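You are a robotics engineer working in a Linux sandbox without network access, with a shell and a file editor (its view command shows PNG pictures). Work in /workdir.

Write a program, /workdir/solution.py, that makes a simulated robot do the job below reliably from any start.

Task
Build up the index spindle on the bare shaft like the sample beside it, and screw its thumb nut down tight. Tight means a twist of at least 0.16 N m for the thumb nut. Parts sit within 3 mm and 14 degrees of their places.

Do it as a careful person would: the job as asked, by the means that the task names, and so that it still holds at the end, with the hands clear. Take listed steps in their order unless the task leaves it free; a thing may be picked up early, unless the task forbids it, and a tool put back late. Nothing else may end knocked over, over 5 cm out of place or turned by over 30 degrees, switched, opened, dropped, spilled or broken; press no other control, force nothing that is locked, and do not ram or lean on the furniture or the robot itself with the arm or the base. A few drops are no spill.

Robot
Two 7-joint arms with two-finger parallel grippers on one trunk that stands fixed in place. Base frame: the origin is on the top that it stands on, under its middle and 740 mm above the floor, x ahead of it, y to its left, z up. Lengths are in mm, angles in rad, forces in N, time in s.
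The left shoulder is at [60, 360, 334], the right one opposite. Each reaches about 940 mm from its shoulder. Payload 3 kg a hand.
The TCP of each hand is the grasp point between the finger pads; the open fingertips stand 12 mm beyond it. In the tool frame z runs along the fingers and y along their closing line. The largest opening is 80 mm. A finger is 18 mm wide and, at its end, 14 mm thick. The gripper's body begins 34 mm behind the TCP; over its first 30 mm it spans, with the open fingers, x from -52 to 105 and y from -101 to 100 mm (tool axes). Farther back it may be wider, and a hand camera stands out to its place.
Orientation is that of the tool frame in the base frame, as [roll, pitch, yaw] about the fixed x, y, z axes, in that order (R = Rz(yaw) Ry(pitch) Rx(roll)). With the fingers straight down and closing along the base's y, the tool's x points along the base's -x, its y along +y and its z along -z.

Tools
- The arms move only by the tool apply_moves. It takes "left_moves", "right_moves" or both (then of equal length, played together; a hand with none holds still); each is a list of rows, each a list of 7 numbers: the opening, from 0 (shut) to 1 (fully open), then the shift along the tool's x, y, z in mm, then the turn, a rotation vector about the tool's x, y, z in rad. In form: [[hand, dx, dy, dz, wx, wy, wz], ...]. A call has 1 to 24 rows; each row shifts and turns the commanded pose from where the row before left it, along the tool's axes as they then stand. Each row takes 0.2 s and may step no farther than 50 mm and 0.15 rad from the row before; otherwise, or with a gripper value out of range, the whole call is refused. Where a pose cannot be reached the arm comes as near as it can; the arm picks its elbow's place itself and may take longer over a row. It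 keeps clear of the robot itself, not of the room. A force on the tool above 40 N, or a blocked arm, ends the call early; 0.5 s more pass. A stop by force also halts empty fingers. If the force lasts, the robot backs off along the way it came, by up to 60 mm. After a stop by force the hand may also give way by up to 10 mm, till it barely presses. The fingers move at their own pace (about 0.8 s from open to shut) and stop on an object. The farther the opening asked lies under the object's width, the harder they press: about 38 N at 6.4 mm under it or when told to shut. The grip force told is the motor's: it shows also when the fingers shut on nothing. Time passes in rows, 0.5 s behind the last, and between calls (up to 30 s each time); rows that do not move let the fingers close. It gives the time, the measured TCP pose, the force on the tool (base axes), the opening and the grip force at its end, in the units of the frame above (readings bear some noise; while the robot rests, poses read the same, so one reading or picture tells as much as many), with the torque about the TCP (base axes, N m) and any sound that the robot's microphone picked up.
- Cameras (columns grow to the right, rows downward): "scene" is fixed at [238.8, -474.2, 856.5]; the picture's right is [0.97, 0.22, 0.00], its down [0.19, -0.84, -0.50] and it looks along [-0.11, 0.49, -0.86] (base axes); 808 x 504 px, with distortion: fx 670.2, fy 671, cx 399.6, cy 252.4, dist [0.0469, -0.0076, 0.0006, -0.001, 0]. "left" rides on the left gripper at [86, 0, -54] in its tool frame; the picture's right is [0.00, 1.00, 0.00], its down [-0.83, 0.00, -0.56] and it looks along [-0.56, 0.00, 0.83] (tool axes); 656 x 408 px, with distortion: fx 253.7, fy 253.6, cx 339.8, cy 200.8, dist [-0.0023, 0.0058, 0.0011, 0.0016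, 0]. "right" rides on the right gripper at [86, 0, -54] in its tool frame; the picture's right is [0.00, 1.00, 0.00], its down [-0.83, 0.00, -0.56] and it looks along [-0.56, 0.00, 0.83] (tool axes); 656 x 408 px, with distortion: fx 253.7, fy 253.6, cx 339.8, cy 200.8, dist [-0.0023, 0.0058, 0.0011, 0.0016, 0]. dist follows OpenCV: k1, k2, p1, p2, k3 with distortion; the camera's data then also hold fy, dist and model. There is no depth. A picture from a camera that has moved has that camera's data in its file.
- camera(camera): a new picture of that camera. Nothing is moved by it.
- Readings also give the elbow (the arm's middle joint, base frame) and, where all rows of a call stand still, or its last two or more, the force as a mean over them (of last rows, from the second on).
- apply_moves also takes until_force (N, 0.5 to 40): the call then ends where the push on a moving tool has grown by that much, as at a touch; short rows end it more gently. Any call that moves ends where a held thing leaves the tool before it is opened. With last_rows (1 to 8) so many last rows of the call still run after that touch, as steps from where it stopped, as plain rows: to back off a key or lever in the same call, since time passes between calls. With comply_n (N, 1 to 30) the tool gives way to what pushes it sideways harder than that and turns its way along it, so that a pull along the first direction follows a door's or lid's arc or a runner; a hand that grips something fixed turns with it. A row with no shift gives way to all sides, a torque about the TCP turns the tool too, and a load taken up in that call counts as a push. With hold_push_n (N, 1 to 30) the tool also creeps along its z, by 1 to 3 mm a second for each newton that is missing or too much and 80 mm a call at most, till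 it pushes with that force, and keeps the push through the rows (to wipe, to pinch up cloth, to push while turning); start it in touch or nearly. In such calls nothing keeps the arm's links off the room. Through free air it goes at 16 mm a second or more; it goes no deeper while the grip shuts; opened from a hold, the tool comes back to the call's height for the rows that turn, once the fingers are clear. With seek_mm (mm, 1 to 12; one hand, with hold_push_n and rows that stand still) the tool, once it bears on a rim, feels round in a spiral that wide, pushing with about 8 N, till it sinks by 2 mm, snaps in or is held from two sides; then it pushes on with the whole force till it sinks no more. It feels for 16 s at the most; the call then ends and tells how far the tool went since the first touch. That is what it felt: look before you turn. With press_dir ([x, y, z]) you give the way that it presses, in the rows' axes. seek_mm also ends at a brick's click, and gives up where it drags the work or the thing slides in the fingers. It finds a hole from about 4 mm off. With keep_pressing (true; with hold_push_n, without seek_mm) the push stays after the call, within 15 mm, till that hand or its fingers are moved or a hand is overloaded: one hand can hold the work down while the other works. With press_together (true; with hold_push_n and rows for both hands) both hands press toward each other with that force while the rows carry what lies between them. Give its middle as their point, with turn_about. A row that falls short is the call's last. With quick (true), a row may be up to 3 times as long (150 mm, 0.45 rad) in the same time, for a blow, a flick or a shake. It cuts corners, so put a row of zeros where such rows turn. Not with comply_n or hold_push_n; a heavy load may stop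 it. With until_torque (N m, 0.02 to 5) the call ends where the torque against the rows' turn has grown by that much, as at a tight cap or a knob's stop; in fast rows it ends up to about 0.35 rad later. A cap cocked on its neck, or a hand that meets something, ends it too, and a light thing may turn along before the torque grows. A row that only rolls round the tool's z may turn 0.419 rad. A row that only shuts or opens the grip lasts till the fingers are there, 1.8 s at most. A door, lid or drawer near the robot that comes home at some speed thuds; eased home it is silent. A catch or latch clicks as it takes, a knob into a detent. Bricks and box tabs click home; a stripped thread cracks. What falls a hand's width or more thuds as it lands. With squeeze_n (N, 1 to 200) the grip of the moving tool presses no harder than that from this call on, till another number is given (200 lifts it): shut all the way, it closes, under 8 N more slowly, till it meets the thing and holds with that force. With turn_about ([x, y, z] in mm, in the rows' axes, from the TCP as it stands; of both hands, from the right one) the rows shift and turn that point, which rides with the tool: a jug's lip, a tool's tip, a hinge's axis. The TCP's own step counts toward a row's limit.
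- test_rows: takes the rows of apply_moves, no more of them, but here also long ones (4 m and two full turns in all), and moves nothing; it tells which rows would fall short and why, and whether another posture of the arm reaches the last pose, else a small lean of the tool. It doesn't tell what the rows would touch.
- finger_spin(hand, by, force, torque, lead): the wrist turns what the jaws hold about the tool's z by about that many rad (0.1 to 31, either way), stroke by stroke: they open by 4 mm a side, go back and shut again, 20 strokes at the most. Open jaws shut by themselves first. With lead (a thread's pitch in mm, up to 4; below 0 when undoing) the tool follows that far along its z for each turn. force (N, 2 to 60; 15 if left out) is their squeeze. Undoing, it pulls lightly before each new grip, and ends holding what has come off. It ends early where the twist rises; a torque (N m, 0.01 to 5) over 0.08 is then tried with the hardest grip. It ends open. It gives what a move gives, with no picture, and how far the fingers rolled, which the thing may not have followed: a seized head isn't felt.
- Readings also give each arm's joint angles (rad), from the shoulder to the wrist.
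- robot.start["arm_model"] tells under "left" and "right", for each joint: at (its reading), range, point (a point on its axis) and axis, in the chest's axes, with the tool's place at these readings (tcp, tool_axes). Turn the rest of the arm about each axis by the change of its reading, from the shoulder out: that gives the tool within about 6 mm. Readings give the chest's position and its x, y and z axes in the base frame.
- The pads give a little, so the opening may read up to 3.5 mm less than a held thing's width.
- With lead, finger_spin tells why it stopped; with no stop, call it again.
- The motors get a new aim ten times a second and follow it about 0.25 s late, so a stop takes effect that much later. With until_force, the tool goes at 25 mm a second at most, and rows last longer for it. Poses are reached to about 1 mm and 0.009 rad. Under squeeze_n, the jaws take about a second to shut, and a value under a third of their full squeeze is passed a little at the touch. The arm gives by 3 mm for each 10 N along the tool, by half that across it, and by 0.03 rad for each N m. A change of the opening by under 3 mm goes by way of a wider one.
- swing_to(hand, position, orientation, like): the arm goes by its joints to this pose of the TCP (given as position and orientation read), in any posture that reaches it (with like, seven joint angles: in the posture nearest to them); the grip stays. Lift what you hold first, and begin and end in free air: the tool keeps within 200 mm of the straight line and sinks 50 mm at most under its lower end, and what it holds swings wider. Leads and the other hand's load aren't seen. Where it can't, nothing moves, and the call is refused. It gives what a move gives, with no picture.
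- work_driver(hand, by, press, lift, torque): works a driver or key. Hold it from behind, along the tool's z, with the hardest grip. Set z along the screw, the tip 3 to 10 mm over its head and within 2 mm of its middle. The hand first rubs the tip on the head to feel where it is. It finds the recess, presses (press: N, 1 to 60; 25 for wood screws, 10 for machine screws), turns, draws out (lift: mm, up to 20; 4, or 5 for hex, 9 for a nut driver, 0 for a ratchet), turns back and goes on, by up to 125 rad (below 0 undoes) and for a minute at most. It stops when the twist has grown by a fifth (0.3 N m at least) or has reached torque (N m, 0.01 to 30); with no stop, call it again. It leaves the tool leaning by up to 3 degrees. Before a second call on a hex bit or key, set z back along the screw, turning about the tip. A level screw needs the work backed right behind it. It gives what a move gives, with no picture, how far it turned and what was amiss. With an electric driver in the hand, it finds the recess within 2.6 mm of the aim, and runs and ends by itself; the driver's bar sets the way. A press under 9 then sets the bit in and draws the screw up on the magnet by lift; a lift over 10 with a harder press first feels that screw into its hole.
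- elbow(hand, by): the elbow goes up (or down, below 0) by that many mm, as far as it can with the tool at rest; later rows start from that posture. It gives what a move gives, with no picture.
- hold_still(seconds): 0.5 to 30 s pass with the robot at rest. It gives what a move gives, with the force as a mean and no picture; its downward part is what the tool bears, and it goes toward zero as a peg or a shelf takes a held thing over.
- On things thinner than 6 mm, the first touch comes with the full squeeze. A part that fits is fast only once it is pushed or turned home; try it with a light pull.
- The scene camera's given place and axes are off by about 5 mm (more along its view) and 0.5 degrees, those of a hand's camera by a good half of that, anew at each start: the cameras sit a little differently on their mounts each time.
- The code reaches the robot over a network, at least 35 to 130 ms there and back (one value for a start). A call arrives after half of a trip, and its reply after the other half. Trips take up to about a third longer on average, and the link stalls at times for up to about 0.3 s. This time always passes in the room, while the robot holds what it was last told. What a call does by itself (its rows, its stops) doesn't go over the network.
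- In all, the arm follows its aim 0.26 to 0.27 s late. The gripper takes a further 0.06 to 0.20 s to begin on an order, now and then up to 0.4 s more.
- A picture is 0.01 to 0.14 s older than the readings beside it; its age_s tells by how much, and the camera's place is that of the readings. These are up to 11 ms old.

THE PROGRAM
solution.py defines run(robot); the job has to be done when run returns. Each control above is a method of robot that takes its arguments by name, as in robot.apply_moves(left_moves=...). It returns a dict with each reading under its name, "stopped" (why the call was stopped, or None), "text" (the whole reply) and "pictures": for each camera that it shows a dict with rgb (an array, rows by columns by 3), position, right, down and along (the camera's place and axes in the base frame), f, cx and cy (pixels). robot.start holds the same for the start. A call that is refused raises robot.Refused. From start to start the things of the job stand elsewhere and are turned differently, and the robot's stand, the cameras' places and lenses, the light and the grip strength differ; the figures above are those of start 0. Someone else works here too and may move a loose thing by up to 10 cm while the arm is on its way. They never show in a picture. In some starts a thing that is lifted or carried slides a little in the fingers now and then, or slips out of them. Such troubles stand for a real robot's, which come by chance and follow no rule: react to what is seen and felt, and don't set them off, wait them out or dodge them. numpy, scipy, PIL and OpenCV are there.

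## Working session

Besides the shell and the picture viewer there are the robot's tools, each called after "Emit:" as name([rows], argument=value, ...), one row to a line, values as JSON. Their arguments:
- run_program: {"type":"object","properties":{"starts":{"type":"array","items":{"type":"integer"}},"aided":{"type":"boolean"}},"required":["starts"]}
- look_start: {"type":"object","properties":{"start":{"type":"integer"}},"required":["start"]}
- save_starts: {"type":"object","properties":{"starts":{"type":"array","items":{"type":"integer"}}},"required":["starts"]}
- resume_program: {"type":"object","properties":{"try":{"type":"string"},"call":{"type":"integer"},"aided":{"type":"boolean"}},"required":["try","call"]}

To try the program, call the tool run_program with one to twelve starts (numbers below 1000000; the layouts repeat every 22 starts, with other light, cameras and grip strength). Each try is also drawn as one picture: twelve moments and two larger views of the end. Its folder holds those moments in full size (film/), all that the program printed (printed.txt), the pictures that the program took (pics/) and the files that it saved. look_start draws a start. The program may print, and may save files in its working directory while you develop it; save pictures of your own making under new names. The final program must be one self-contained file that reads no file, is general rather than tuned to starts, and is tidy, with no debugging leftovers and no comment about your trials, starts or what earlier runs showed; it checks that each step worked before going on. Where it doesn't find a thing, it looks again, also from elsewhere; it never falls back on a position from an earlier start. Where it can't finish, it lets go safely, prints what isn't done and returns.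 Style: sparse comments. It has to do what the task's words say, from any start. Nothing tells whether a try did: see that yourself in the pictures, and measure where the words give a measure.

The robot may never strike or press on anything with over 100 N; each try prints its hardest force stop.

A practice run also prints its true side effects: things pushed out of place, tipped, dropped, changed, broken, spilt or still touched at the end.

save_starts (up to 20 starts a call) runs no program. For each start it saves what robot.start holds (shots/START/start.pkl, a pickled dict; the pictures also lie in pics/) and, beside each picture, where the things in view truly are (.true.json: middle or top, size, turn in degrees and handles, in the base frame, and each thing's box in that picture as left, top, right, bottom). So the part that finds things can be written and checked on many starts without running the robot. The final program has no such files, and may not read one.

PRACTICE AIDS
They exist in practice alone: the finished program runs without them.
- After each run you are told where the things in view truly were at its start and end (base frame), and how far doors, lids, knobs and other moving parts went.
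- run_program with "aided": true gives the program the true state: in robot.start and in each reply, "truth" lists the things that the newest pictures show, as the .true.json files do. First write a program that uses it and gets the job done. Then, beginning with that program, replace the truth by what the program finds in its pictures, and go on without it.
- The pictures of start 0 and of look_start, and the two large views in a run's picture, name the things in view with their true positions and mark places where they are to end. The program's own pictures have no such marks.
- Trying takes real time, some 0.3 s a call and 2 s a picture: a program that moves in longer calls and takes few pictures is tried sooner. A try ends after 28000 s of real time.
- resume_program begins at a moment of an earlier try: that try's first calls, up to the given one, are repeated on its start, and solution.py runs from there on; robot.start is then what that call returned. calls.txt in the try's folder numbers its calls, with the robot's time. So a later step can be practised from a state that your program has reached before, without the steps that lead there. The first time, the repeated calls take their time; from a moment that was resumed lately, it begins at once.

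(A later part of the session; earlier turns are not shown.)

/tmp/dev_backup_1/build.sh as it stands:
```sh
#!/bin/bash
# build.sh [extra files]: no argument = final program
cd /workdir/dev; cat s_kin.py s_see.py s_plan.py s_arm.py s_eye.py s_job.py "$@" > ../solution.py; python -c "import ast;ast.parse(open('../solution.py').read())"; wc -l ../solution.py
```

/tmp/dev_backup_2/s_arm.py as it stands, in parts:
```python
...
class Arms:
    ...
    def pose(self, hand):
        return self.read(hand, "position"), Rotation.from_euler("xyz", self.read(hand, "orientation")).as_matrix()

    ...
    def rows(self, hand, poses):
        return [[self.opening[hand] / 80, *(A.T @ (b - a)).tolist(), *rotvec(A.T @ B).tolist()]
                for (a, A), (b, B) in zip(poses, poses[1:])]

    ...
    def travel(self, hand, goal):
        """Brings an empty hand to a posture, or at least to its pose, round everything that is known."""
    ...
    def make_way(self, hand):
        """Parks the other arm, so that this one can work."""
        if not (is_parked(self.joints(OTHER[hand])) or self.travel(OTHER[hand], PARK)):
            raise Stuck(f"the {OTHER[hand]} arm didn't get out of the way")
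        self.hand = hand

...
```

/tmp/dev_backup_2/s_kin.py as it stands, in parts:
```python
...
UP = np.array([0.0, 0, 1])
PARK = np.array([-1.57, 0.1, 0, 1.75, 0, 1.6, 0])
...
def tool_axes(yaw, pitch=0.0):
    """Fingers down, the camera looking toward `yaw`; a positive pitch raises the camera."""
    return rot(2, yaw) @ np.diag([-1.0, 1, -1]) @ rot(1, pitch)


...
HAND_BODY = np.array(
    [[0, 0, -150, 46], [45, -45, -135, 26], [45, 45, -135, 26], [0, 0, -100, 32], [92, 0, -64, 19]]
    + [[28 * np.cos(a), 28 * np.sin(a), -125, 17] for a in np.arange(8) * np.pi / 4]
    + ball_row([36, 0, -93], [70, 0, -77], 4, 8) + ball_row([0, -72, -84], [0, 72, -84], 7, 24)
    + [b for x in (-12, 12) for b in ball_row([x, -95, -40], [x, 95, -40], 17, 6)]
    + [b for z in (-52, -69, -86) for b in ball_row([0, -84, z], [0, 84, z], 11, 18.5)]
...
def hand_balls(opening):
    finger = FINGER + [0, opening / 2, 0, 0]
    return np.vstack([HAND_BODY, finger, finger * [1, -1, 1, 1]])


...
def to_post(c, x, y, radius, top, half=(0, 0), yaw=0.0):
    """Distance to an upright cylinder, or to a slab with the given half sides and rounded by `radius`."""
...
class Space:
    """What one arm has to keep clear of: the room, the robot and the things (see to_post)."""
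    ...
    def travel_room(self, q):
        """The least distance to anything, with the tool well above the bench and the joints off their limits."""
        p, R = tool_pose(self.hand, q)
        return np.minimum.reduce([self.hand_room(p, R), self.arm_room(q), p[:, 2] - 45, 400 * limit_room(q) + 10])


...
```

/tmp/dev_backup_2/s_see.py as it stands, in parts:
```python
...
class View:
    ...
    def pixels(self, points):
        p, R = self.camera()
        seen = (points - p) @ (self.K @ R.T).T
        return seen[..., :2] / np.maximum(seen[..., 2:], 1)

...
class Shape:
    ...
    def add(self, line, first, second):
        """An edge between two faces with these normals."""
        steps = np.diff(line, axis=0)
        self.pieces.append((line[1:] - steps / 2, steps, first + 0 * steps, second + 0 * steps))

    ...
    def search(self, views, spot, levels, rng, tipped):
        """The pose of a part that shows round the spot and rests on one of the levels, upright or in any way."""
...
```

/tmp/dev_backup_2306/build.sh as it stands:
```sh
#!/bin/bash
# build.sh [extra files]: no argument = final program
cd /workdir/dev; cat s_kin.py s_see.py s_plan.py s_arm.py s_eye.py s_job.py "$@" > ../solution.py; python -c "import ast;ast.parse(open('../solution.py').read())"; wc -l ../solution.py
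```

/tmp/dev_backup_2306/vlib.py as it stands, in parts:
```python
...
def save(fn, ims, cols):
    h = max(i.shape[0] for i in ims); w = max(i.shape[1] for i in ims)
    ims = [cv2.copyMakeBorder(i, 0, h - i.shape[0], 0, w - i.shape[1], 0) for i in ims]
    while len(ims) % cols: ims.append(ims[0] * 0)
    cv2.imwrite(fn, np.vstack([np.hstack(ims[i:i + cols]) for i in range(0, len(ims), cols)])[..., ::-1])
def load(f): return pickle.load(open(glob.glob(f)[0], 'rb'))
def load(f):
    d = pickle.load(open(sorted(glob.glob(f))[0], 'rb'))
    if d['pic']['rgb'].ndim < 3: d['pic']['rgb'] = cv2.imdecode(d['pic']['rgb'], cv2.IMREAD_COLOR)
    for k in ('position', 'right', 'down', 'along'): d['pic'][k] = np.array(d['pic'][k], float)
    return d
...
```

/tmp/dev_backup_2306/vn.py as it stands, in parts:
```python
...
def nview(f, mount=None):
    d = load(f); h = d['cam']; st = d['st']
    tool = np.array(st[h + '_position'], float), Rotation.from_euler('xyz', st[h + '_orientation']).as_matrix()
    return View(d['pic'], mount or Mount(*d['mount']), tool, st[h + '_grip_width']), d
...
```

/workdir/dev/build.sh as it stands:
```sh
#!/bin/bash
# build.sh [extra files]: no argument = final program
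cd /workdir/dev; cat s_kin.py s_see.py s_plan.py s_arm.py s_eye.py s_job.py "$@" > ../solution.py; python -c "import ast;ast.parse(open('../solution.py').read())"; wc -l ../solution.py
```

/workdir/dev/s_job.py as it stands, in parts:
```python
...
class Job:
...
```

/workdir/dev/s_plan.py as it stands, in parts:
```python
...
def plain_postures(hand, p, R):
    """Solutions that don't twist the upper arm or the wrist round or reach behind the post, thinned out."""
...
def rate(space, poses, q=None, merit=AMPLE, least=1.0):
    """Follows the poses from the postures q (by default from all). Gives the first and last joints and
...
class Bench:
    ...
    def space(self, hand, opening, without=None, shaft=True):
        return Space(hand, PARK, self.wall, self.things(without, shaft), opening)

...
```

Emit:
run_program(starts=[11,12,16], aided=true)

```text
start 11: the program ran to its end; ended at 1341 s after 637 calls; force stops 0; side effects: none; picture: runs/029_start11/film.png
truly, at the start (base frame, mm): toothed pulley middle [199.0, -199.0, 10.0], turned -154.0 degrees; slotted disc middle [312.0, 61.0, 7.0], turned -99.0 degrees; shaft spacer middle [295.0, -28.0, 7.0], turned -82.0 degrees; sensor flag middle [151.0, 215.0, 7.0], turned 14.0 degrees; thumb nut middle [253.0, -221.0, 7.0], turned -179.0 degrees; spindle base middle [155.0, 0.0, 56.0], turned -90.0 degrees
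truly, at the end (base frame, mm): toothed pulley middle [154.0, 1.0, 46.0], turned -93.0 degrees; slotted disc middle [154.0, 1.0, 63.0], turned -93.0 degrees; shaft spacer middle [154.0, 1.0, 77.0], turned -5.0 degrees; sensor flag middle [161.0, 1.0, 90.0], turned -92.0 degrees; thumb nut middle [154.0, 1.0, 105.0], turned 2.0 degrees; spindle base middle [154.0, 1.0, 56.0], turned -93.0 degrees
49 survey [154.9   0. ] 180.0 [254.6 260.2] 446.0 pdsft missing []
230  set down disc [335.9 105.4  13.8] t180 y-123 err [-1.1 -0.6  6.8] y179 T180
230 SABOTAGED disc flip [335.9 105.4  13.8] t180 y-123 err [-1.1 -0.6  6.8] y179 T180
230  plan disc left g1 m6 w55 pitch -0.54 -> 1.42 margin 0.07 z [320.6  80.   48.7]
302  set down disc [330.9  58.    0. ] t0 y126 err [-0.1 -0.   0. ] y-0 T0
465  set down flag [294.9 -49.2   3.5] t17 y79 err [ 0.9  4.8 -3.5] y-180 T180
525  moved flag [294.9 -49.2   3.5] [295.7 -46.4  13.8] t180 y79 err [1.7 7.6 6.8] y180 T180
525 SABOTAGED flag flip [295.7 -46.4  13.8] t180 y79 err [1.7 7.6 6.8] y180 T180
525  plan flag left g1 m8 w40 pitch -0.51 -> 0.91 margin 0.26 z [ 320.5 -120.    16.6]
576  set down flag [ 323.5 -120.5   12.1] t90 y-102 err [-7.5 -4.5 -3.9] y-91 T90
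576  plan flag left g1 m6 w40 pitch -0.06 -> 1.02 margin 0.35 z [300.5   0.   22.9]
623  set down flag [312.7   4.1   0. ] t0 y-0 err [-0.3  0.1  0. ] y-0 T0
750  set down thumb nut [276.   15.1  14. ] t90 y11 err [-2.   7.1 -0. ] y-0 T90
789  set down thumb nut [305.3 -36.9   0. ] t0 y-48 err [-0.7  0.1  0. ] y-0 T0
844  set down thumb nut [326.6 -22.2  14. ] t90 y177 err [-0.4  6.8 -0. ] y0 T90
893  set down thumb nut [301.2   5.3  14. ] t180 y144 err [0.2 0.3 7. ] y-0 T180
893 SABOTAGED thumb nut flip [301.2   5.3  14. ] t180 y144 err [0.2 0.3 7. ] y-0 T180
893  plan thumb nut left g1 m8 w28 pitch -0.50 -> 0.92 margin 0.26 z [300.7   0.   17.2]
948  set down thumb nut None true [293.   7.  14.] t90
952  FIND thumb nut 1 views [294.2   1.7  13.7] t86 y17 err [ 1.2 -5.3 -0.3] y0 T90
952  plan thumb nut right g1 m6 w28 pitch 0.81 -> -0.55 margin 0.70 z [300.7   0.   20. ]
991  RULED OUT thumb nut approach 1444 None
995  FIND thumb nut 1 views [294.7   0.6  13.9] t90 y-169 err [ 1.7 -6.4 -0.1] y-0 T90
995  plan thumb nut left g1 m6 w28 pitch 0.28 -> 1.35 margin 0.35 z [300.7   0.   44.4]
1061  set down thumb nut [304.9  -5.4  14. ] t90 y-179 err [-0.1  7.6 -0. ] y-0 T90
1061  plan thumb nut left g1 m7 w28 pitch -0.14 -> 0.93 margin 0.35 z [300.7 -60.   17.8]
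1111  set down thumb nut [299.1 -64.9   0. ] t0 y94 err [0.1 1.1 0. ] y0 T0
1310  spin left True 16 strokes 0.0
1331  twists True [0.23, 0.21, 0.3] grip 34.8
1336 TIGHT [153.5   1.   97. ] t0 y178 err [-0.5  0.  -1. ] y-0 T0
The spindle is built and its thumb nut is tight.

start 12: the program ran to its end; ended at 1328 s after 655 calls; force stops 0; side effects: none; picture: runs/029_start12/film.png
truly, at the start (base frame, mm): toothed pulley middle [257.0, -207.0, 10.0], turned 112.0 degrees; slotted disc middle [85.0, -165.0, 7.0], turned 96.0 degrees; shaft spacer middle [285.0, 70.0, 7.0], turned -6.0 degrees; sensor flag middle [109.0, 126.0, 7.0], turned -162.0 degrees; thumb nut middle [250.0, 17.0, 7.0], turned -42.0 degrees; spindle base middle [155.0, 0.0, 56.0], turned -90.0 degrees
truly, at the end (base frame, mm): toothed pulley middle [155.0, 0.0, 46.0], turned 91.0 degrees; slotted disc middle [155.0, 0.0, 63.0], turned -88.0 degrees; shaft spacer middle [155.0, 0.0, 77.0], turned -85.0 degrees; sensor flag middle [163.0, 0.0, 90.0], turned -95.0 degrees; thumb nut middle [155.0, 0.0, 105.0], turned 44.0 degrees; spindle base middle [155.0, 0.0, 56.0], turned -90.0 degrees
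52 survey [154.8  -0. ] 180.0 [254.8 260.1] 446.0 pdsft missing []
149  SLIPPED at [ 238.4 -200.5  146.6] 0.0
155  FIND pulley 1 views [209.6 -87.   -0. ] t0 y4 err [ -1.4  -1.  -10. ] y-179 T180
259  set down disc [259.2 -77.5  13.8] t180 y44 err [0.2 0.5 6.8] y-180 T180
259 SABOTAGED disc flip [259.2 -77.5  13.8] t180 y44 err [0.2 0.5 6.8] y-180 T180
259  plan disc right g1 m6 w55 pitch -0.56 -> 1.42 margin 0.09 z [ 320.5 -160.    48.7]
357  set down disc [ 326.7 -142.4    0. ] t0 y-4 err [-0.3 -0.4  0. ] y0 T0
400  RULED OUT disc approach 1444 None
406  FIND disc 1 views [ 409.  -106.8   -0. ] t0 y-3 err [ 0.   0.2 -0. ] y1 T0
582  set down flag [334.2  52.1  12. ] t89 y77 err [ 8.2  4.1 -4. ] y-89 T90
624  SLIPPED at [320.  -80.8  83.1] 0.0
636  FIND flag 2 views [253.1 -76.5  12. ] t90 y-2 err [ 7.1  7.5 -4. ] y91 T90
667  SLIPPED at [246.2 -73.4 165.4] 0.0
675  FIND flag 1 views [345.  -51.9  -0. ] t0 y178 err [-1.   0.7 -0. ] y1 T0
725  SLIPPED at [335.6 -27.7 147.3] 0.1
729 SABOTAGED flag flip None true [323.6 -23.    0. ] t0
733  FIND flag 1 views [323.8 -23.3  -0. ] t0 y-157 err [ 0.3 -0.3 -0. ] y1 T0
854  set down thumb nut [310.  -56.5  14. ] t90 y-175 err [ 1.  -7.5  0. ] y0 T90
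913  SLIPPED at [307.4 -39.7 167. ] 0.0
920  FIND thumb nut 1 views [386.2 -99.1   0. ] t0 y55 err [ 0.2  0.9 -7. ] y-0 T180
942  moved thumb nut [386.2 -99.1   0. ] [386.1 -99.9  14. ] t180 y-22 err [0.1 0.1 7. ] y-0 T180
942 SABOTAGED thumb nut flip [386.1 -99.9  14. ] t180 y-22 err [0.1 0.1 7. ] y-0 T180
942  plan thumb nut left g1 m9 w28 pitch -0.51 -> 0.91 margin 0.26 z [300.4   0.   17.3]
968  SLIPPED at [359.  -99.   62.4] 0.0
978  FIND thumb nut 1 views [370.4 -90.9  -0. ] t0 y64 err [ 0.4  0.1 -7. ] y-0 T180
992  moved thumb nut [370.4 -90.9  -0. ] [370.  -90.7  14. ] t180 y-139 err [-0.   0.3  7. ] y0 T180
992  plan thumb nut left g1 m6 w28 pitch -0.50 -> 0.92 margin 0.26 z [300.4 -60.   16.7]
1040  set down thumb nut None true [311. -47.  14.] t90
1048  FIND thumb nut 1 views [313.2 -52.5  13.5] t86 y15 err [ 2.2 -5.5 -0.5] y-0 T90
1048  plan thumb nut left g1 m15 w28 pitch -0.42 -> 0.80 margin 0.58 z [300.4   0.   17.8]
1096  set down thumb nut [299.5   1.2   0. ] t0 y-17 err [-0.5  0.2  0. ] y0 T0
1291  spin left True 17 strokes 0.09
1318  twists True [0.12, 0.14, 0.2, 0.18, 0.24, 0.19, 0.27] grip 20.9
1323 TIGHT [154.6  -0.1  97.4] t0 y179 err [-0.4 -0.1 -0.6] y-0 T0
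The spindle is built and its thumb nut is tight.

start 16: the program ran to its end; ended at 1325 s after 618 calls; force stops 0; side effects: none; picture: runs/029_start16/film.png
truly, at the start (base frame, mm): toothed pulley middle [180.0, -204.0, 10.0], turned 160.0 degrees; slotted disc middle [342.0, -143.0, 7.0], turned -21.0 degrees; shaft spacer middle [231.0, 89.0, 7.0], turned -28.0 degrees; sensor flag middle [211.0, 170.0, 7.0], turned -46.0 degrees; thumb nut middle [96.0, -143.0, 7.0], turned -30.0 degrees; spindle base middle [155.0, 0.0, 56.0], turned -90.0 degrees
truly, at the end (base frame, mm): toothed pulley middle [155.0, -1.0, 46.0], turned -91.0 degrees; slotted disc middle [155.0, -1.0, 63.0], turned -91.0 degrees; shaft spacer middle [155.0, 0.0, 77.0], turned -28.0 degrees; sensor flag middle [163.0, -1.0, 90.0], turned -92.0 degrees; thumb nut middle [155.0, 0.0, 105.0], turned -52.0 degrees; spindle base middle [155.0, 0.0, 56.0], turned -90.0 degrees
56 survey [154.9   0. ] 180.0 [255.2 260. ] 446.0 pdsft missing []
215  set down disc [250.7  -7.4  13.8] t180 y66 err [ 0.7 -0.4  6.8] y180 T180
215 SABOTAGED disc flip [250.7  -7.4  13.8] t180 y66 err [ 0.7 -0.4  6.8] y180 T180
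215  plan disc right g1 m6 w55 pitch -0.56 -> 1.42 margin 0.09 z [ 280.5 -120.    48.7]
298  set down disc [ 279.7 -109.     0. ] t0 y-30 err [-0.3  0.   0. ] y0 T0
575  RULED OUT flag approach 1454 None
647  RULED OUT flag take 1467 None
704  set down flag [319.6 -53.9  12.1] t90 y6 err [ 7.6 -6.9 -3.9] y-90 T90
704 SABOTAGED flag flip [319.6 -53.9  12.1] t90 y6 err [ 7.6 -6.9 -3.9] y-90 T90
704  plan flag left g1 m7 w24 pitch -0.08 -> 0.98 margin 0.35 z [300.6   0.   21.2]
780  set down flag [300.9   1.5   0. ] t0 y44 err [ 0.1 -0.1  0. ] y-0 T0
860  thread flag True tries 2
945  set down thumb nut [318.1 -24.4  13.9] t90 y171 err [ 1.1  6.6 -0.1] y0 T90
996  set down thumb nut [301.1 -53.8  14. ] t180 y-102 err [0.1 0.2 7. ] y0 T180
996 SABOTAGED thumb nut flip [301.1 -53.8  14. ] t180 y-102 err [0.1 0.2 7. ] y0 T180
996  plan thumb nut left g1 m6 w28 pitch -0.48 -> 0.94 margin 0.26 z [300.4   0.   17.6]
1045  set down thumb nut None true [319.  14.  14.] t90
1052  FIND thumb nut 1 views [321.2   7.6  13.5] t86 y-164 err [ 2.2 -6.4 -0.5] y0 T90
1052  plan thumb nut left g1 m15 w28 pitch -0.37 -> 0.80 margin 0.53 z [300.4   0.   16.4]
1100  set down thumb nut [300.3   0.6   0. ] t0 y29 err [0.3 0.6 0. ] y0 T0
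1286  spin left True 16 strokes 0.06
1315  twists True [0.1, 0.11, 0.14, 0.21, 0.22, 0.24, 0.22, 0.23, 0.29] grip 28.0
1320 TIGHT [155.2  -0.6  97.6] t0 y180 err [ 0.2 -0.6 -0.4] y-0 T0
The spindle is built and its thumb nut is tight.
```

```bash
cd /workdir/dev; ./build.sh d_log.py
```

```text
1783 ../solution.py
```

Emit:
run_program(starts=[48,51,52,54,61,50,58,62,64,65,59], aided=true)

```text
start 48: the program ran to its end; ended at 568 s after 327 calls; force stops 0; side effects: none; picture: runs/030_start48/film.png
truly, at the start (base frame, mm): toothed pulley middle [162.0, 201.0, 10.0], turned -155.0 degrees; slotted disc middle [157.0, -146.0, 7.0], turned 127.0 degrees; shaft spacer middle [119.0, -11.0, 7.0], turned 54.0 degrees; sensor flag middle [254.0, 131.0, 7.0], turned 64.0 degrees; thumb nut middle [320.0, -44.0, 7.0], turned 131.0 degrees; spindle base middle [155.0, 100.0, 56.0], turned -90.0 degrees
truly, at the end (base frame, mm): toothed pulley middle [155.0, 100.0, 46.0], turned -91.0 degrees; slotted disc middle [155.0, 100.0, 63.0], turned -88.0 degrees; shaft spacer middle [155.0, 100.0, 77.0], turned 53.0 degrees; sensor flag middle [163.0, 101.0, 90.0], turned -85.0 degrees; thumb nut middle [155.0, 100.0, 105.0], turned -137.0 degrees; spindle base middle [155.0, 100.0, 56.0], turned -90.0 degrees
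48 survey [154.9 100.1] 179.9 [255.2 360.1] 446.0 pdsft missing []
82  SLIPPED at [162.  201.1  69.3] 14.8
92  FIND pulley 1 views [177.3 194.    0. ] t0 y106 err [-0.7 -0.   0. ] y-2 T0
222  slid [-2.4 -0.   6.5] [154.3  99.5 117.6] t6 y179 err [ 0.3 -0.5  0.6] y-0 T6
230  SLIPPED at [156.1  96.4 117.4] 7.0
236  FIND disc 1 views [155.   99.9  56. ] t0 y-178 err [-0.  -0.1 -0. ] y-0 T0
537  spin right True 16 strokes 0.02
558  twists True [0.11, 0.17, 0.2, 0.21, 0.25, 0.26] grip 25.0
564 TIGHT [154.9 100.2  97.4] t0 y180 err [-0.1  0.2 -0.6] y0 T0
The spindle is built and its thumb nut is tight.

start 51: the program ran to its end; ended at 583 s after 328 calls; force stops 0; side effects: none; picture: runs/030_start51/film.png
truly, at the start (base frame, mm): toothed pulley middle [241.0, -227.0, 10.0], turned 47.0 degrees; slotted disc middle [298.0, 21.0, 7.0], turned -7.0 degrees; shaft spacer middle [227.0, 143.0, 7.0], turned -38.0 degrees; sensor flag middle [62.0, 161.0, 7.0], turned -84.0 degrees; thumb nut middle [136.0, 115.0, 7.0], turned -175.0 degrees; spindle base middle [155.0, 0.0, 56.0], turned -90.0 degrees
truly, at the end (base frame, mm): toothed pulley middle [155.0, 0.0, 46.0], turned -92.0 degrees; slotted disc middle [155.0, 0.0, 63.0], turned -90.0 degrees; shaft spacer middle [155.0, 0.0, 77.0], turned -41.0 degrees; sensor flag middle [163.0, 0.0, 90.0], turned -90.0 degrees; thumb nut middle [155.0, 0.0, 105.0], turned 176.0 degrees; spindle base middle [155.0, 0.0, 56.0], turned -91.0 degrees
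47 survey [154.7  -0. ] 180.0 [254.9 260. ] 448.0 pdsft missing []
248  moved spacer [227.7 143.1  -0. ] [152.7 205.2  -0. ] t0 y-127 err [-0.3  0.2 -0. ] y0 T0
372  start nut True tries 1 seeks 1
540  spin right True 17 strokes 0.02
573  twists True [0.14, 0.21, 0.16, 0.2, 0.18, 0.16, 0.04, 0.11, 0.05, 0.04, 0.19, 0.21, 0.25, 0.28] grip 34.8
578 TIGHT [155.3   0.3  97.6] t0 y-178 err [ 0.3  0.3 -0.4] y0 T0
The spindle is built and its thumb nut is tight.

start 52: the program ran to its end; ended at 676 s after 390 calls; force stops 0; side effects: none; picture: runs/030_start52/film.png
truly, at the start (base frame, mm): toothed pulley middle [94.0, -120.0, 10.0], turned -66.0 degrees; slotted disc middle [73.0, -214.0, 7.0], turned -99.0 degrees; shaft spacer middle [124.0, 148.0, 7.0], turned -12.0 degrees; sensor flag middle [278.0, 17.0, 7.0], turned -117.0 degrees; thumb nut middle [190.0, -197.0, 7.0], turned -41.0 degrees; spindle base middle [155.0, 0.0, 56.0], turned -90.0 degrees
truly, at the end (base frame, mm): toothed pulley middle [154.0, 0.0, 46.0], turned -91.0 degrees; slotted disc middle [154.0, 0.0, 63.0], turned -91.0 degrees; shaft spacer middle [154.0, 0.0, 77.0], turned -91.0 degrees; sensor flag middle [162.0, 0.0, 90.0], turned -91.0 degrees; thumb nut middle [154.0, 0.0, 105.0], turned -88.0 degrees; spindle base middle [154.0, 0.0, 56.0], turned -91.0 degrees
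50 survey [155.  -0.] 179.9 [255.1 260. ] 448.0 pdsft missing []
395  SLIPPED at [ 173.6 -102.4  140.7] 0.0
402  FIND thumb nut 1 views [ 183.2 -318.8    0. ] t0 y-136 err [1.2 0.2 0. ] y0 T0
636  spin left True 16 strokes -0.01
667  twists True [0.02, 0.09, 0.14, 0.11, 0.08, 0.13, 0.16, 0.21, 0.24, 0.16, 0.25, 0.3] grip 41.9
672 TIGHT [154.4  -0.2  97.2] t0 y-179 err [ 0.4 -0.2 -0.8] y-0 T0
The spindle is built and its thumb nut is tight.

start 54: the program ran to its end; ended at 603 s after 361 calls; force stops 0; side effects: none; picture: runs/030_start54/film.png
truly, at the start (base frame, mm): toothed pulley middle [179.0, -30.0, 10.0], turned -64.0 degrees; slotted disc middle [41.0, -167.0, 7.0], turned 56.0 degrees; shaft spacer middle [341.0, 83.0, 7.0], turned 62.0 degrees; sensor flag middle [74.0, 210.0, 7.0], turned -2.0 degrees; thumb nut middle [297.0, 23.0, 7.0], turned -9.0 degrees; spindle base middle [155.0, 100.0, 56.0], turned -90.0 degrees
truly, at the end (base frame, mm): toothed pulley middle [155.0, 100.0, 46.0], turned -90.0 degrees; slotted disc middle [155.0, 100.0, 63.0], turned -90.0 degrees; shaft spacer middle [155.0, 100.0, 77.0], turned 20.0 degrees; sensor flag middle [162.0, 100.0, 90.0], turned -92.0 degrees; thumb nut middle [155.0, 100.0, 105.0], turned 79.0 degrees; spindle base middle [155.0, 100.0, 56.0], turned -90.0 degrees
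44 survey [154.8  99.9] 180.0 [254.9 359.9] 446.0 pdsft missing []
294  SLIPPED at [165.8  99.  142.2] 0.0
303  FIND spacer 1 views [222.6 107.7   0. ] t0 y0 err [ 0.6 -0.3 -7. ] y0 T180
576  spin right True 16 strokes 0.0
593  twists True [0.16, 0.25, 0.23, 0.32] grip 26.7
598 TIGHT [154.6  99.9  97.4] t0 y179 err [-0.4 -0.1 -0.6] y-0 T0
The spindle is built and its thumb nut is tight.

start 61: the program ran to its end; ended at 644 s after 358 calls; force stops 0; side effects: none; picture: runs/030_start61/film.png
truly, at the start (base frame, mm): toothed pulley middle [57.0, -124.0, 10.0], turned 163.0 degrees; slotted disc middle [251.0, -34.0, 7.0], turned 67.0 degrees; shaft spacer middle [87.0, 197.0, 7.0], turned -98.0 degrees; sensor flag middle [175.0, 208.0, 7.0], turned 35.0 degrees; thumb nut middle [228.0, -213.0, 7.0], turned -40.0 degrees; spindle base middle [155.0, 100.0, 56.0], turned -90.0 degrees
truly, at the end (base frame, mm): toothed pulley middle [155.0, 100.0, 46.0], turned -90.0 degrees; slotted disc middle [155.0, 100.0, 63.0], turned -90.0 degrees; shaft spacer middle [155.0, 100.0, 77.0], turned -98.0 degrees; sensor flag middle [163.0, 100.0, 90.0], turned -89.0 degrees; thumb nut middle [155.0, 100.0, 105.0], turned -112.0 degrees; spindle base middle [155.0, 100.0, 56.0], turned -90.0 degrees
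44 survey [154.8 100. ] 180.0 [255.1 359.9] 446.0 pdsft missing []
205  moved disc [250.2 -33.8  -0. ] [312.5 -14.   -0. ] t0 y-17 err [ 0.5  0.  -0. ] y-0 T0
441  start nut True tries 1 seeks 1
608  spin right True 16 strokes -0.05
633  twists True [0.09, 0.06, 0.05, 0.06, 0.1, 0.11, 0.17, 0.19, 0.2, 0.25, 0.25] grip 42.8
639 TIGHT [155.  100.1  97.1] t0 y180 err [-0.   0.1 -0.9] y0 T0
The spindle is built and its thumb nut is tight.

start 50: the program ran to its end; ended at 752 s after 380 calls; force stops 0; side effects: none; picture: runs/030_start50/film.png
truly, at the start (base frame, mm): toothed pulley middle [128.0, -78.0, 10.0], turned 15.0 degrees; slotted disc middle [261.0, 2.0, 7.0], turned -18.0 degrees; shaft spacer middle [15.0, 212.0, 7.0], turned -134.0 degrees; sensor flag middle [78.0, 214.0, 7.0], turned -102.0 degrees; thumb nut middle [54.0, -192.0, 7.0], turned 73.0 degrees; spindle base middle [155.0, 100.0, 56.0], turned -90.0 degrees
truly, at the end (base frame, mm): toothed pulley middle [155.0, 100.0, 46.0], turned -93.0 degrees; slotted disc middle [155.0, 100.0, 63.0], turned -90.0 degrees; shaft spacer middle [155.0, 100.0, 77.0], turned -155.0 degrees; sensor flag middle [163.0, 100.0, 90.0], turned -89.0 degrees; thumb nut middle [207.0, 113.0, 14.0], turned 133.0 degrees; spindle base middle [155.0, 100.0, 56.0], turned -90.0 degrees
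49 survey [154.9 100. ] 179.9 [254.9 359.6] 446.0 pdsft missing []
108  thread pulley True tries 2
128  moved disc [260.5   1.6   0. ] [206.5 -52.    0. ] t0 y-108 err [ 0.5 -0.   0. ] y-0 T0
210  SLIPPED at [ 18.7 207.8  69.3] 0.0
228  FIND spacer 1 views [ 23.2 203.1   0. ] t0 y167 err [-0.8  0.1  0. ] y0 T0
494  RULED OUT thumb nut take 1461 None
601  SLIPPED at [211.4  53.1 141.2] 0.0
608  FIND thumb nut 1 views [206.3   6.9   0. ] t0 y-97 err [ 0.3  0.9 -7. ] y0 T180
616  moved thumb nut [206.3   6.9   0. ] [206.8   6.4  14. ] t180 y153 err [0.8 0.4 7. ] y0 T180
694  set down thumb nut [289.3  -3.8  13.9] t90 y137 err [-4.7 -4.8 -0.1] y-0 T90
719  SLIPPED at [306.7  14.1  92.7] 0.3
726  FIND thumb nut 1 views [201.2 105.9  15.6] t97 y-30 err [-5.8 -7.1  1.6] y-0 T90
726  NO PLAN [201.2 105.9  15.6] t97 y-30 err [-5.8 -7.1  1.6] y-0 T90
738  FIND thumb nut 1 views [201.  106.3  15.1] t95 y124 err [-6.  -6.7  1.1] y0 T90
738  NO PLAN [201.  106.3  15.1] t95 y124 err [-6.  -6.7  1.1] y0 T90
Stopped: the thumb nut lies where neither hand can take it.
Not done: the thumb nut isn't on the shaft, the thumb nut isn't tight.

start 58: the program ran to its end; ended at 347 s after 176 calls; force stops 0; side effects: none; picture: runs/030_start58/film.png
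truly, at the start (base frame, mm): toothed pulley middle [36.0, 140.0, 10.0], turned 62.0 degrees; slotted disc middle [283.0, -147.0, 7.0], turned 66.0 degrees; shaft spacer middle [55.0, 204.0, 7.0], turned 51.0 degrees; sensor flag middle [228.0, 176.0, 7.0], turned -144.0 degrees; thumb nut middle [193.0, -103.0, 7.0], turned -13.0 degrees; spindle base middle [155.0, 50.0, 56.0], turned -90.0 degrees
truly, at the end (base frame, mm): toothed pulley middle [155.0, 50.0, 46.0], turned -86.0 degrees; slotted disc middle [155.0, 50.0, 63.0], turned -91.0 degrees; shaft spacer middle [97.0, 278.0, 7.0], turned 51.0 degrees; sensor flag middle [228.0, 176.0, 7.0], turned -144.0 degrees; thumb nut middle [193.0, -103.0, 7.0], turned -13.0 degrees; spindle base middle [155.0, 50.0, 56.0], turned -90.0 degrees
49 survey [154.9  49.9] 180.0 [254.9 310.2] 446.0 pdsft missing []
154  thread pulley True tries 2
313  moved spacer [ 53.4 205.    0. ] [ 97.3 278.5   0. ] t0 y1 err [0.3 0.5 0. ] y0 T0
313  NO PLAN [ 97.3 278.5   0. ] t0 y1 err [0.3 0.5 0. ] y0 T0
333  FIND spacer 1 views [ 97.5 278.    0. ] t0 y-112 err [ 0.5 -0.   0. ] y-0 T0
333  NO PLAN [ 97.5 278.    0. ] t0 y-112 err [ 0.5 -0.   0. ] y-0 T0
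Stopped: the spacer lies where neither hand can take it.
Not done: the spacer isn't on the shaft, the flag isn't on the shaft, the thumb nut isn't on the shaft, the thumb nut isn't tight.

start 62: the program ran to its end; ended at 745 s after 394 calls; force stops 0; side effects: none; picture: runs/030_start62/film.png
truly, at the start (base frame, mm): toothed pulley middle [230.0, -305.0, 10.0], turned -72.0 degrees; slotted disc middle [282.0, -215.0, 7.0], turned 95.0 degrees; shaft spacer middle [116.0, 142.0, 7.0], turned 8.0 degrees; sensor flag middle [31.0, 191.0, 7.0], turned 138.0 degrees; thumb nut middle [-2.0, -85.0, 7.0], turned 82.0 degrees; spindle base middle [155.0, 0.0, 56.0], turned -90.0 degrees
truly, at the end (base frame, mm): toothed pulley middle [155.0, 0.0, 46.0], turned -89.0 degrees; slotted disc middle [155.0, 0.0, 63.0], turned -89.0 degrees; shaft spacer middle [155.0, 0.0, 77.0], turned -72.0 degrees; sensor flag middle [163.0, 0.0, 90.0], turned -91.0 degrees; thumb nut middle [155.0, 0.0, 105.0], turned 90.0 degrees; spindle base middle [155.0, 0.0, 56.0], turned -90.0 degrees
50 survey [154.9  -0. ] 179.9 [254.7 259.8] 448.0 pdsft missing []
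547  start nut True tries 1 seeks 1
706  spin left True 16 strokes -0.02
736  twists True [0.09, 0.08, 0.15, 0.12, 0.06, 0.08, 0.03, 0.17, 0.17, 0.21, 0.25, 0.24] grip 31.7
741 TIGHT [155.1  -0.1  97.2] t0 y-179 err [ 0.1 -0.1 -0.8] y-0 T0
The spindle is built and its thumb nut is tight.

start 64: the program ran to its end; ended at 652 s after 351 calls; force stops 0; side effects: none; picture: runs/030_start64/film.png
truly, at the start (base frame, mm): toothed pulley middle [120.0, -210.0, 10.0], turned -8.0 degrees; slotted disc middle [179.0, -86.0, 7.0], turned -10.0 degrees; shaft spacer middle [68.0, 67.0, 7.0], turned -48.0 degrees; sensor flag middle [235.0, -2.0, 7.0], turned 128.0 degrees; thumb nut middle [158.0, 218.0, 7.0], turned 11.0 degrees; spindle base middle [155.0, 100.0, 56.0], turned -90.0 degrees
truly, at the end (base frame, mm): toothed pulley middle [157.0, 101.0, 46.0], turned -93.0 degrees; slotted disc middle [157.0, 101.0, 63.0], turned -93.0 degrees; shaft spacer middle [157.0, 101.0, 77.0], turned 149.0 degrees; sensor flag middle [165.0, 101.0, 90.0], turned -91.0 degrees; thumb nut middle [157.0, 101.0, 105.0], turned 15.0 degrees; spindle base middle [157.0, 101.0, 56.0], turned -92.0 degrees
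47 survey [154.9  99.9] 180.0 [255.2 360. ] 446.0 pdsft missing []
388  thread spacer True tries 2
620  spin right True 16 strokes 0.13
642  twists True [0.16, 0.22, 0.19, 0.25, 0.25, 0.28] grip 35.8
647 TIGHT [156.8 101.   97.3] t0 y178 err [-0.2 -0.  -0.7] y-0 T0
The spindle is built and its thumb nut is tight.

start 65: the program ran to its end; ended at 758 s after 394 calls; force stops 0; side effects: none; picture: runs/030_start65/film.png
truly, at the start (base frame, mm): toothed pulley middle [292.0, 65.0, 10.0], turned 138.0 degrees; slotted disc middle [191.0, -25.0, 7.0], turned 131.0 degrees; shaft spacer middle [56.0, 228.0, 7.0], turned 83.0 degrees; sensor flag middle [295.0, 198.0, 7.0], turned 112.0 degrees; thumb nut middle [114.0, -182.0, 7.0], turned -63.0 degrees; spindle base middle [155.0, 100.0, 56.0], turned -90.0 degrees
truly, at the end (base frame, mm): toothed pulley middle [156.0, 101.0, 46.0], turned -93.0 degrees; slotted disc middle [156.0, 100.0, 63.0], turned -88.0 degrees; shaft spacer middle [156.0, 100.0, 77.0], turned 20.0 degrees; sensor flag middle [164.0, 101.0, 90.0], turned -90.0 degrees; thumb nut middle [156.0, 101.0, 105.0], turned 22.0 degrees; spindle base middle [156.0, 101.0, 56.0], turned -91.0 degrees
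44 survey [154.9  99.9] 179.9 [255.  359.6] 446.0 pdsft missing []
166  slid [-1. -0.  6.] [156.6 100.2 120.6] t9 y179 err [ 0.6 -0.8  1.6] y-4 T2
213  moved spacer [ 56.5 227.7   0. ] [ -6.4 215.1   0. ] t0 y9 err [-0.4  0.1  0. ] y0 T0
728  spin right True 16 strokes 0.01
748  twists True [0.16, 0.17, 0.17, 0.17, 0.23, 0.28, 0.28] grip 43.4
753 TIGHT [155.8 100.7  97.2] t0 y179 err [-0.2 -0.3 -0.8] y-0 T0
The spindle is built and its thumb nut is tight.

start 59: the program ran to its end; ended at 754 s after 392 calls; force stops 0; side effects: none; picture: runs/030_start59/film.png
truly, at the start (base frame, mm): toothed pulley middle [248.0, -106.0, 10.0], turned 121.0 degrees; slotted disc middle [202.0, -258.0, 7.0], turned 169.0 degrees; shaft spacer middle [-2.0, 205.0, 7.0], turned -86.0 degrees; sensor flag middle [159.0, 198.0, 7.0], turned 129.0 degrees; thumb nut middle [283.0, 14.0, 7.0], turned -164.0 degrees; spindle base middle [155.0, 100.0, 56.0], turned -90.0 degrees
truly, at the end (base frame, mm): toothed pulley middle [155.0, 101.0, 46.0], turned -91.0 degrees; slotted disc middle [155.0, 101.0, 63.0], turned -90.0 degrees; shaft spacer middle [155.0, 101.0, 77.0], turned -88.0 degrees; sensor flag middle [163.0, 101.0, 90.0], turned -90.0 degrees; thumb nut middle [155.0, 100.0, 105.0], turned -156.0 degrees; spindle base middle [155.0, 100.0, 56.0], turned -90.0 degrees
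45 survey [154.8  99.9] 180.0 [254.8 359.8] 446.0 pdsft missing []
190  RULED OUT disc take 1467 None
199  moved disc [ 202.2 -257.4    0. ] [ 162.  -221.8    0. ] t0 y166 err [0.  0.2 0. ] y91 T0
322  thread disc True tries 2
725  spin right True 16 strokes -0.17
744  twists True [0.18, 0.21, 0.24, 0.28] grip 43.1
749 TIGHT [154.7 100.5  97. ] t0 y180 err [-0.3  0.5 -1. ] y0 T0
The spindle is built and its thumb nut is tight.
```

```bash
cd /workdir/dev; cat e8.py; cat t_probe6.py; ls ../runs/030_start58/*.pkl | tail -3; ls ../runs/030_start50/*.pkl | tail -3; cat > v18.py <<'E'
from vn import *
import glob
ims=[]
for f in sorted(glob.glob('../runs/030_start58/p*.pkl'))[-2:]+sorted(glob.glob('../runs/030_start50/p*.pkl'))[-2:]:
    v,d=nview(f); im=np.clip(v.rgb*(.6+.4*v.free[...,None]),0,255).astype(np.uint8).copy()
    t=d['T'][d['part']]; px=v.pixels(np.array(t['centre'],float)); cv2.circle(im,tuple(int(x) for x in px),40,(255,0,255),1); ims.append(im)
from PIL import Image
Image.fromarray(np.vstack([np.hstack(ims[k:k+2]) for k in (0,2)])).save('/tmp/a.png')
E
OMP_NUM_THREADS=1 python v18.py
```

```text
np.set_printoptions(suppress=True, precision=2, linewidth=200)
def run(robot):
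    job=Job(robot); a=job.arms; b=job.bench; h='left'; a.travel('right',PARK,b)
    C=np.array(robot.start['pictures']['scene']['position']); print(C)
    a.grip(h,40)
    for name,ax in (('z',[0,0,1]),('y',[0,1,0]),('ny',[0,-1,0]),('x',[1,0,0]),('nx',[-1,0,0])):
        best=None; sp=b.space(h,40)
        for c in ([230,-130,480],[230,-50,450],[200,-200,500]):
          c=np.array(c,float); d=(C-c)/np.linalg.norm(C-c); R0=Rotation.align_vectors([d],[ax])[0].as_matrix()
          for t in np.arange(0,6.28,.2):
            R=turned(d*t)@R0; Q=postures(h,c+60*R[:,2],R,.1)
            if not len(Q): continue
            s=np.minimum(sp.travel_room(Q),30)-.003*joint_distance(Q,a.joints(h))-3*abs(Q[:,4])
            if best is None or s.max()>best[0]: best=s.max(),Q[s.argmax()]
        print(name,best, a.travel(h,best[1],b)); job.look('scene','hand_'+name)
exec(open('s_kin.py').read()+open('s_plan.py').read())
import pickle
np.set_printoptions(suppress=True, precision=0, linewidth=200)
D=[d for d in pickle.load(open('/tmp/D.pkl','rb')) if 'p' in d and limit_room(d['q'])>.02]
for d in D:
    sp=Space(d['h'],d['oq'],600,[],44); d['r']=min(sp.arm_room(d['q'][None])[0],sp.hand_room(d['p'],d['R']))
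for why in sorted({d['why'] for d in D}):
    v=np.sort([d['r'] for d in D if d['why']==why]); print(why,len(v),v[-25:] if why!='ok' else (v<0).sum())
../runs/030_start58/p023_disc_inspect.pkl
../runs/030_start58/p024_spacer_approach.pkl
../runs/030_start58/p025_spacer_find.pkl
../runs/030_start50/p046_nut_approach.pkl
../runs/030_start50/p047_nut_find.pkl
../runs/030_start50/p048_nut_find.pkl
```

View /tmp/a.png

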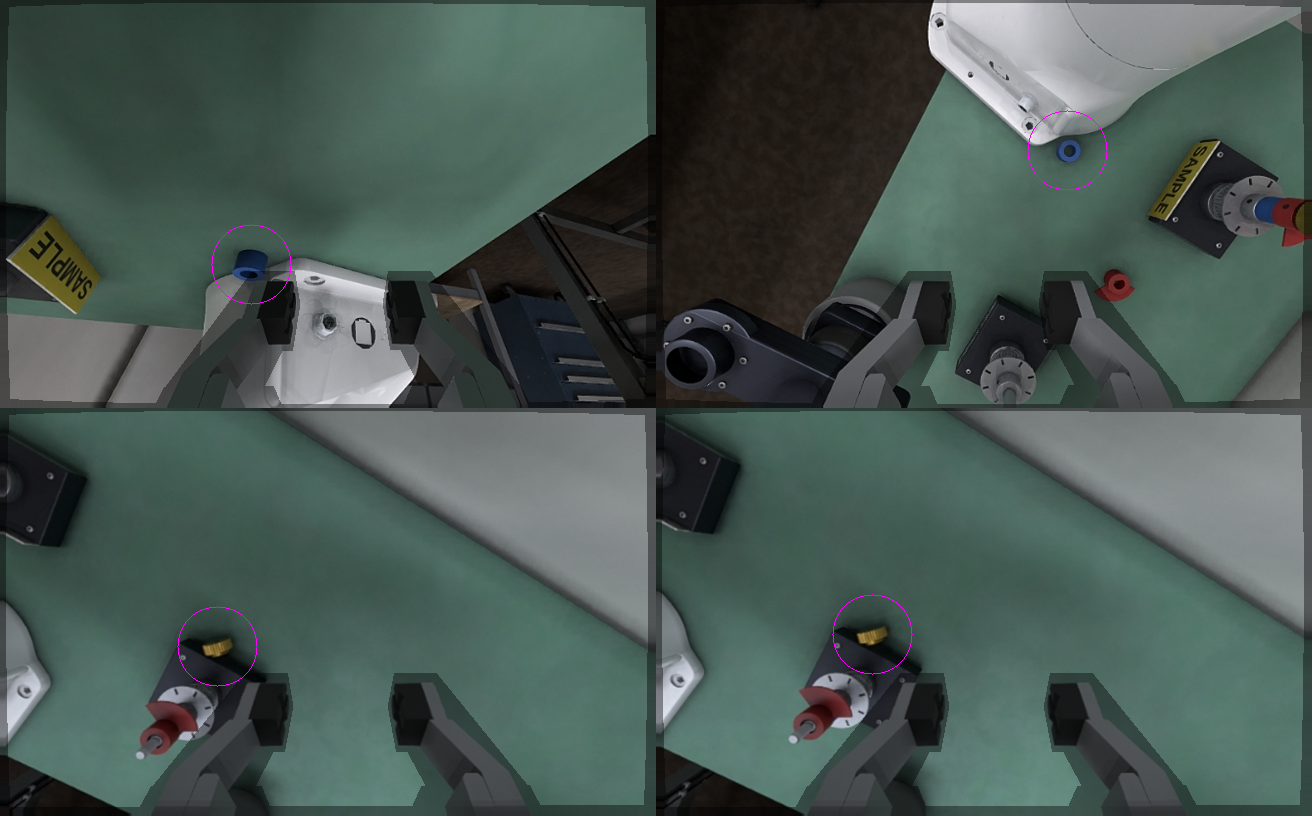

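```bash
cd /workdir/dev; cat e7.py e6.py | cut -c1-260; ls ../runs/01[4-7]*/ | head -40; head -c 1500 ../runs/016_start2/printed.txt
```

```text
def run(robot):
    x = X(robot); x.cyl = [(155, 50, 8, 112), (155, 50, 64, 22), (265, 305, 64, 22), (265, 305, 30, 112)]
    rng = np.random.default_rng(1); out = []
    for h in HANDS:
        x.sw(OTHER[h], PARK); s = SIDE[h]
        for k in range(14):
            while True:
                p = rng.uniform([60, -170, 130], [220, 170, 150]); R = tool_axes(rng.uniform(-np.pi, np.pi))
                Q = plain_postures(h, p, R)
                if not len(Q): continue
                q = Q[rng.integers(len(Q))]
                if x.space(h).travel_room(q)[0] > 22 and x.sw(h, q): break
            p0, R0 = x.pose(h); q0 = x.J(h)
            for j in range(16):
                t = [np.array([60, -s * 330, 0]), np.array([0, 0, 0]), np.array([60, -s * 300, 0]), np.array([60, s * 300, 0])][j % 4] + rng.uniform([-100, -40, 10], [100, 40, 60])
                R = turned(rng.normal(size=3) * [.15, .15, .3]) @ R0
                rows = x.rows(h, t, R, step=20, frm=(p0, R0))[:24]
                n = len(x.rows(h, t, R, step=20, frm=(p0, R0)))
                txt = robot.test_rows(**{h + '_moves': rows})['text']
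                out.append((h, q0, x.J(OTHER[h]), p0, R0, t, R, n, txt))
    pickle.dump(out, open('probe.pkl', 'wb'))
def run(robot):
    x = X(robot); x.cyl = [(155, 50, 8, 112), (155, 50, 64, 22), (265, 305, 64, 22), (265, 305, 30, 112)]
    x.sw('left', PARK); h = 'right'
    def direct(q, like=True):
        p, R = tool_pose(h, q); t0 = x.st['time_s']; q0 = x.J(h)
        try: o = x.upd(robot.swing_to(hand=h, position=p.tolist(), orientation=Rotation.from_matrix(R).as_euler('xyz').tolist(), **({'like': q.tolist()} if like else {})))
        except robot.Refused as e: print('REFUSED', q, p, 'room', x.space(h).room(q), 'lim %.2f' % limit_room(q), 'dist %.0f' % joint_distance(q, q0), e); return False
        x.cmd[h] = p, R
        print('ok', q, p, 'room', x.space(h).room(q), 'lim %.2f' % limit_room(q), 'dist %.0f' % joint_distance(q, q0), 'dt %.1f' % (o['time_s'] - t0), 'off %.0f' % joint_distance(q, x.J(h)), o['stopped'] or ''); return True
    a = np.array([-0.3, -0.27, 1.5, 2.76, 0.31, 0.78, -1.11]); b = np.array([-0.33, 0.22, 1.57, 2.6, -0.48, 0.7, -2.23])
    x.sw(h, a); direct(b); direct(b); direct(a); direct((a + b) / 2); direct(b)
    rng = np.random.default_rng(1); n = 0; sp = x.space(h)
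    while n < 110:
        q0 = x.J(h)
        p = rng.uniform([30, -280, 50], [330, 250, 200]); Q = postures(h, p, tool_axes(rng.uniform(-np.pi, np.pi), rng.uniform(-.3, .3)))
        if not len(Q): continue
        Q = Q[(abs(Q[:, 2]) < 2.2) & (abs(Q[:, 4]) < 2.3) & (joint_distance(Q, q0) < 650) & (limit_room(Q) > .02)]
        if not len(Q): continue
        q = Q[rng.integers(len(Q))]
        if sp.travel_room(np.linspace(q0, q, 40))[5:].min() < 8: continue
        direct(q); n += 1
../runs/014_start1/:
calls.txt
film
film.png
printed.txt
solution.py

../runs/015_start1/:
calls.txt
film
film.png
printed.txt
solution.py

../runs/016_start2/:
calls.txt
film
film.png
pics
printed.txt
probe.pkl
solution.py

../runs/017_start2/:
calls.txt
film
film.png
p000_hand_z.pkl
p001_hand_y.pkl
p002_hand_ny.pkl
p003_hand_x.pkl
p004_hand_nx.pkl
pics
printed.txt
solution.py
660
```

```bash
cd /workdir/dev; python -c "
import pickle
D=pickle.load(open('../runs/016_start2/probe.pkl','rb'))
seen=set()
for d in D:
    t=d[-1]; k=t[-60:]
    import re
    k=re.sub(r'[-0-9.]+','#',t)[:400]
    if k[:150] not in seen and len(seen)<5: seen.add(k[:150]); print(repr(t[:900])); print()
"; cat t_probe4.py | cut -c1-240
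```

```text
'left hand would fall short: row 1, 2, 3, 4, 5 (row 1: the arm is stretched; short by 11.0 mm and 0.017 rad; another posture of the arm reaches the last pose)'

"left hand would fall short: row 11, 12, 13, 14, 15, 16, 17, 18, 19, 20, 21, 22, 23, 24 (row 11: the arm would meet the robot's body; short by 9.0 mm and 0.0 rad; no clear posture reaches the last pose from here; it does with the tool turned by [-0.209, 0.14, -0.017] rad about the base axes)"

"left hand would fall short: row 1, 2, 3, 4, 5, 6, 7, 8, 9, 10, 11, 12, 13, 14, 15, 16, 17, 18, 19, 20, 21, 22, 23, 24 (row 1: the arm would meet the robot's body; short by 74.0 mm and 0.105 rad; no clear posture reaches the last pose from here)"

'every row is in reach'

'left hand would fall short: row 1, 2, 3, 4, 5 (row 1: the arm would meet the other arm; short by 48.0 mm and 0.14 rad; another posture of the arm reaches the last pose)'

exec(open('s_kin.py').read()+open('s_plan.py').read())
import pickle,itertools
from scipy.optimize import differential_evolution
np.set_printoptions(suppress=True, precision=1, linewidth=200)
D=[d for d in pickle.load(open('/tmp/D.pkl','rb')) if 'p' in d and ('body' in d['why'] or d['why']=='ok' or 'joint' in d['why']) and not ('body' in d['why'] and limit_room(d['q'])<0.01)]
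P=np.array([d['p']-[60,360*SIDE[d['h']]*(1 if d['own'] else -1),0] for d in D]); R=np.array([d['R'] for d in D]); stop=np.array(['body' in d['why'] for d in D])
def edges(lo,hi,n):
    pts=[]
    for ax in range(3):
        for c in itertools.product((0,1),repeat=2):
            for t in np.linspace(0,1,n[ax]):
                f=list(c); f.insert(ax,t); pts.append(np.array(lo)+np.array(f)*(np.array(hi)-lo))
    return np.array(pts)
U1=edges([0,0,0],[1,1,1],(3,13,3)); U2=edges([0,0,0],[1,1,1],(4,3,2))
def clear(v):
    cx,hx,hy,r,top,bx,by0,by1,bz,kx,ky,kz,mx,my,mz0,mz1=v
    pts=np.vstack([np.array([-bx,-by0,-126])+U1*[2*bx,by0+by1,126-bz],np.array([-kx,-ky,-100])+U2*[kx,2*ky,100-kz],np.array([60,-my,-mz0])+U2*[mx-60,2*my,mz0-mz1]])
    c=P[:,None]+pts@R.transpose(0,2,1)
    return to_post(c,cx,0,r,top,(hx+1e-6,hy)).min(1)
def cost(v):
    d=clear(v); return (np.clip(-d[~stop],0,6)/6).sum()+(np.clip(abs(d[stop]-2)-2,0,10)/10).sum()
B=[(-20,10),(0,30),(0,30),(70,110),(135,155),(15,45),(90,115),(90,115),(20,45),(30,65),(5,60),(20,50),(90,130),(5,40),(60,110),(20,60)]
r=differential_evolution(cost,B,maxiter=90,popsize=7,seed=int(__import__('sys').argv[1]),polish=False)
print(r.fun,r.x); d=clear(r.x); print('stop',np.sort(d[stop]).round()); print('ok',np.sort(d[~stop])[:30])
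```

```bash
cd /workdir/dev; cat > e14.py <<'E'


import re, pickle
np.set_printoptions(suppress=True, precision=1, linewidth=200)
def run(robot):
    job = Job(robot); a = job.arms; b = job.bench; b.wall = 446.; out = []
    for h, own in (('right', False), ('left', True)):
        a.make_way(h); C = np.array([60, 360, 0.])
        for ang in np.radians([-110, -90, -65, -40]):
            d = np.array([np.cos(ang), np.sin(ang), 0])
            for pitch in (0.0, 0.5, 0.9, 1.3, -0.55):
                R = tool_axes(ang if pitch > 0 else ang + np.pi, pitch); p = C + 180 * d + 25 * UP
                Q = plain_postures(h, p + 165 * UP, R)
                if not len(Q): continue
                sp = Space(h, PARK, 446, [], 40); first, _, m = rate(sp, [(p + 165 * UP, R), (p, R), (p - 30 * d, R)], Q, least=-20)
                m = np.where(a.space(h).travel_room(Q) > 5, m, -np.inf)
                if m.max() < -5 or not a.travel(h, Q[m.argmax()]): print(h, np.degrees(ang), pitch, 'no', m.max()); continue
                res = []
                for opening in (0, 40, 80):
                    a.opening[h] = opening
                    t = robot.test_rows(**{h + '_moves': a.rows(h, [a.pose(h), (p, R)] + [(p - d * s, R) for s in np.arange(1, 24) * 6])})['text']
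                    k = re.search(r'\(row (\d+): ([^;]*); short by ([0-9.]+)', t)
                    if k:
                        r = 180 - 6 * (int(k[1]) - 1) + float(k[3]); c = (C + r * d + 25 * UP) + hand_balls(opening)[:, :3] @ R.T; room = to_post(c, 60, 360, 101, 146) - hand_balls(opening)[:, 3]
                        res.append('r=%.0f %s body %.0f fing %.0f' % (r, k[2][-12:], room[:len(HAND_BODY)].min(), room[len(HAND_BODY):].min()))
                    else: res.append(t[:30])
                a.opening[h] = 80
                print(h, '%.0f' % np.degrees(ang), pitch, 'm%.0f' % m.max(), res)
E
./build.sh e14.py
```

```text
1653 ../solution.py
```

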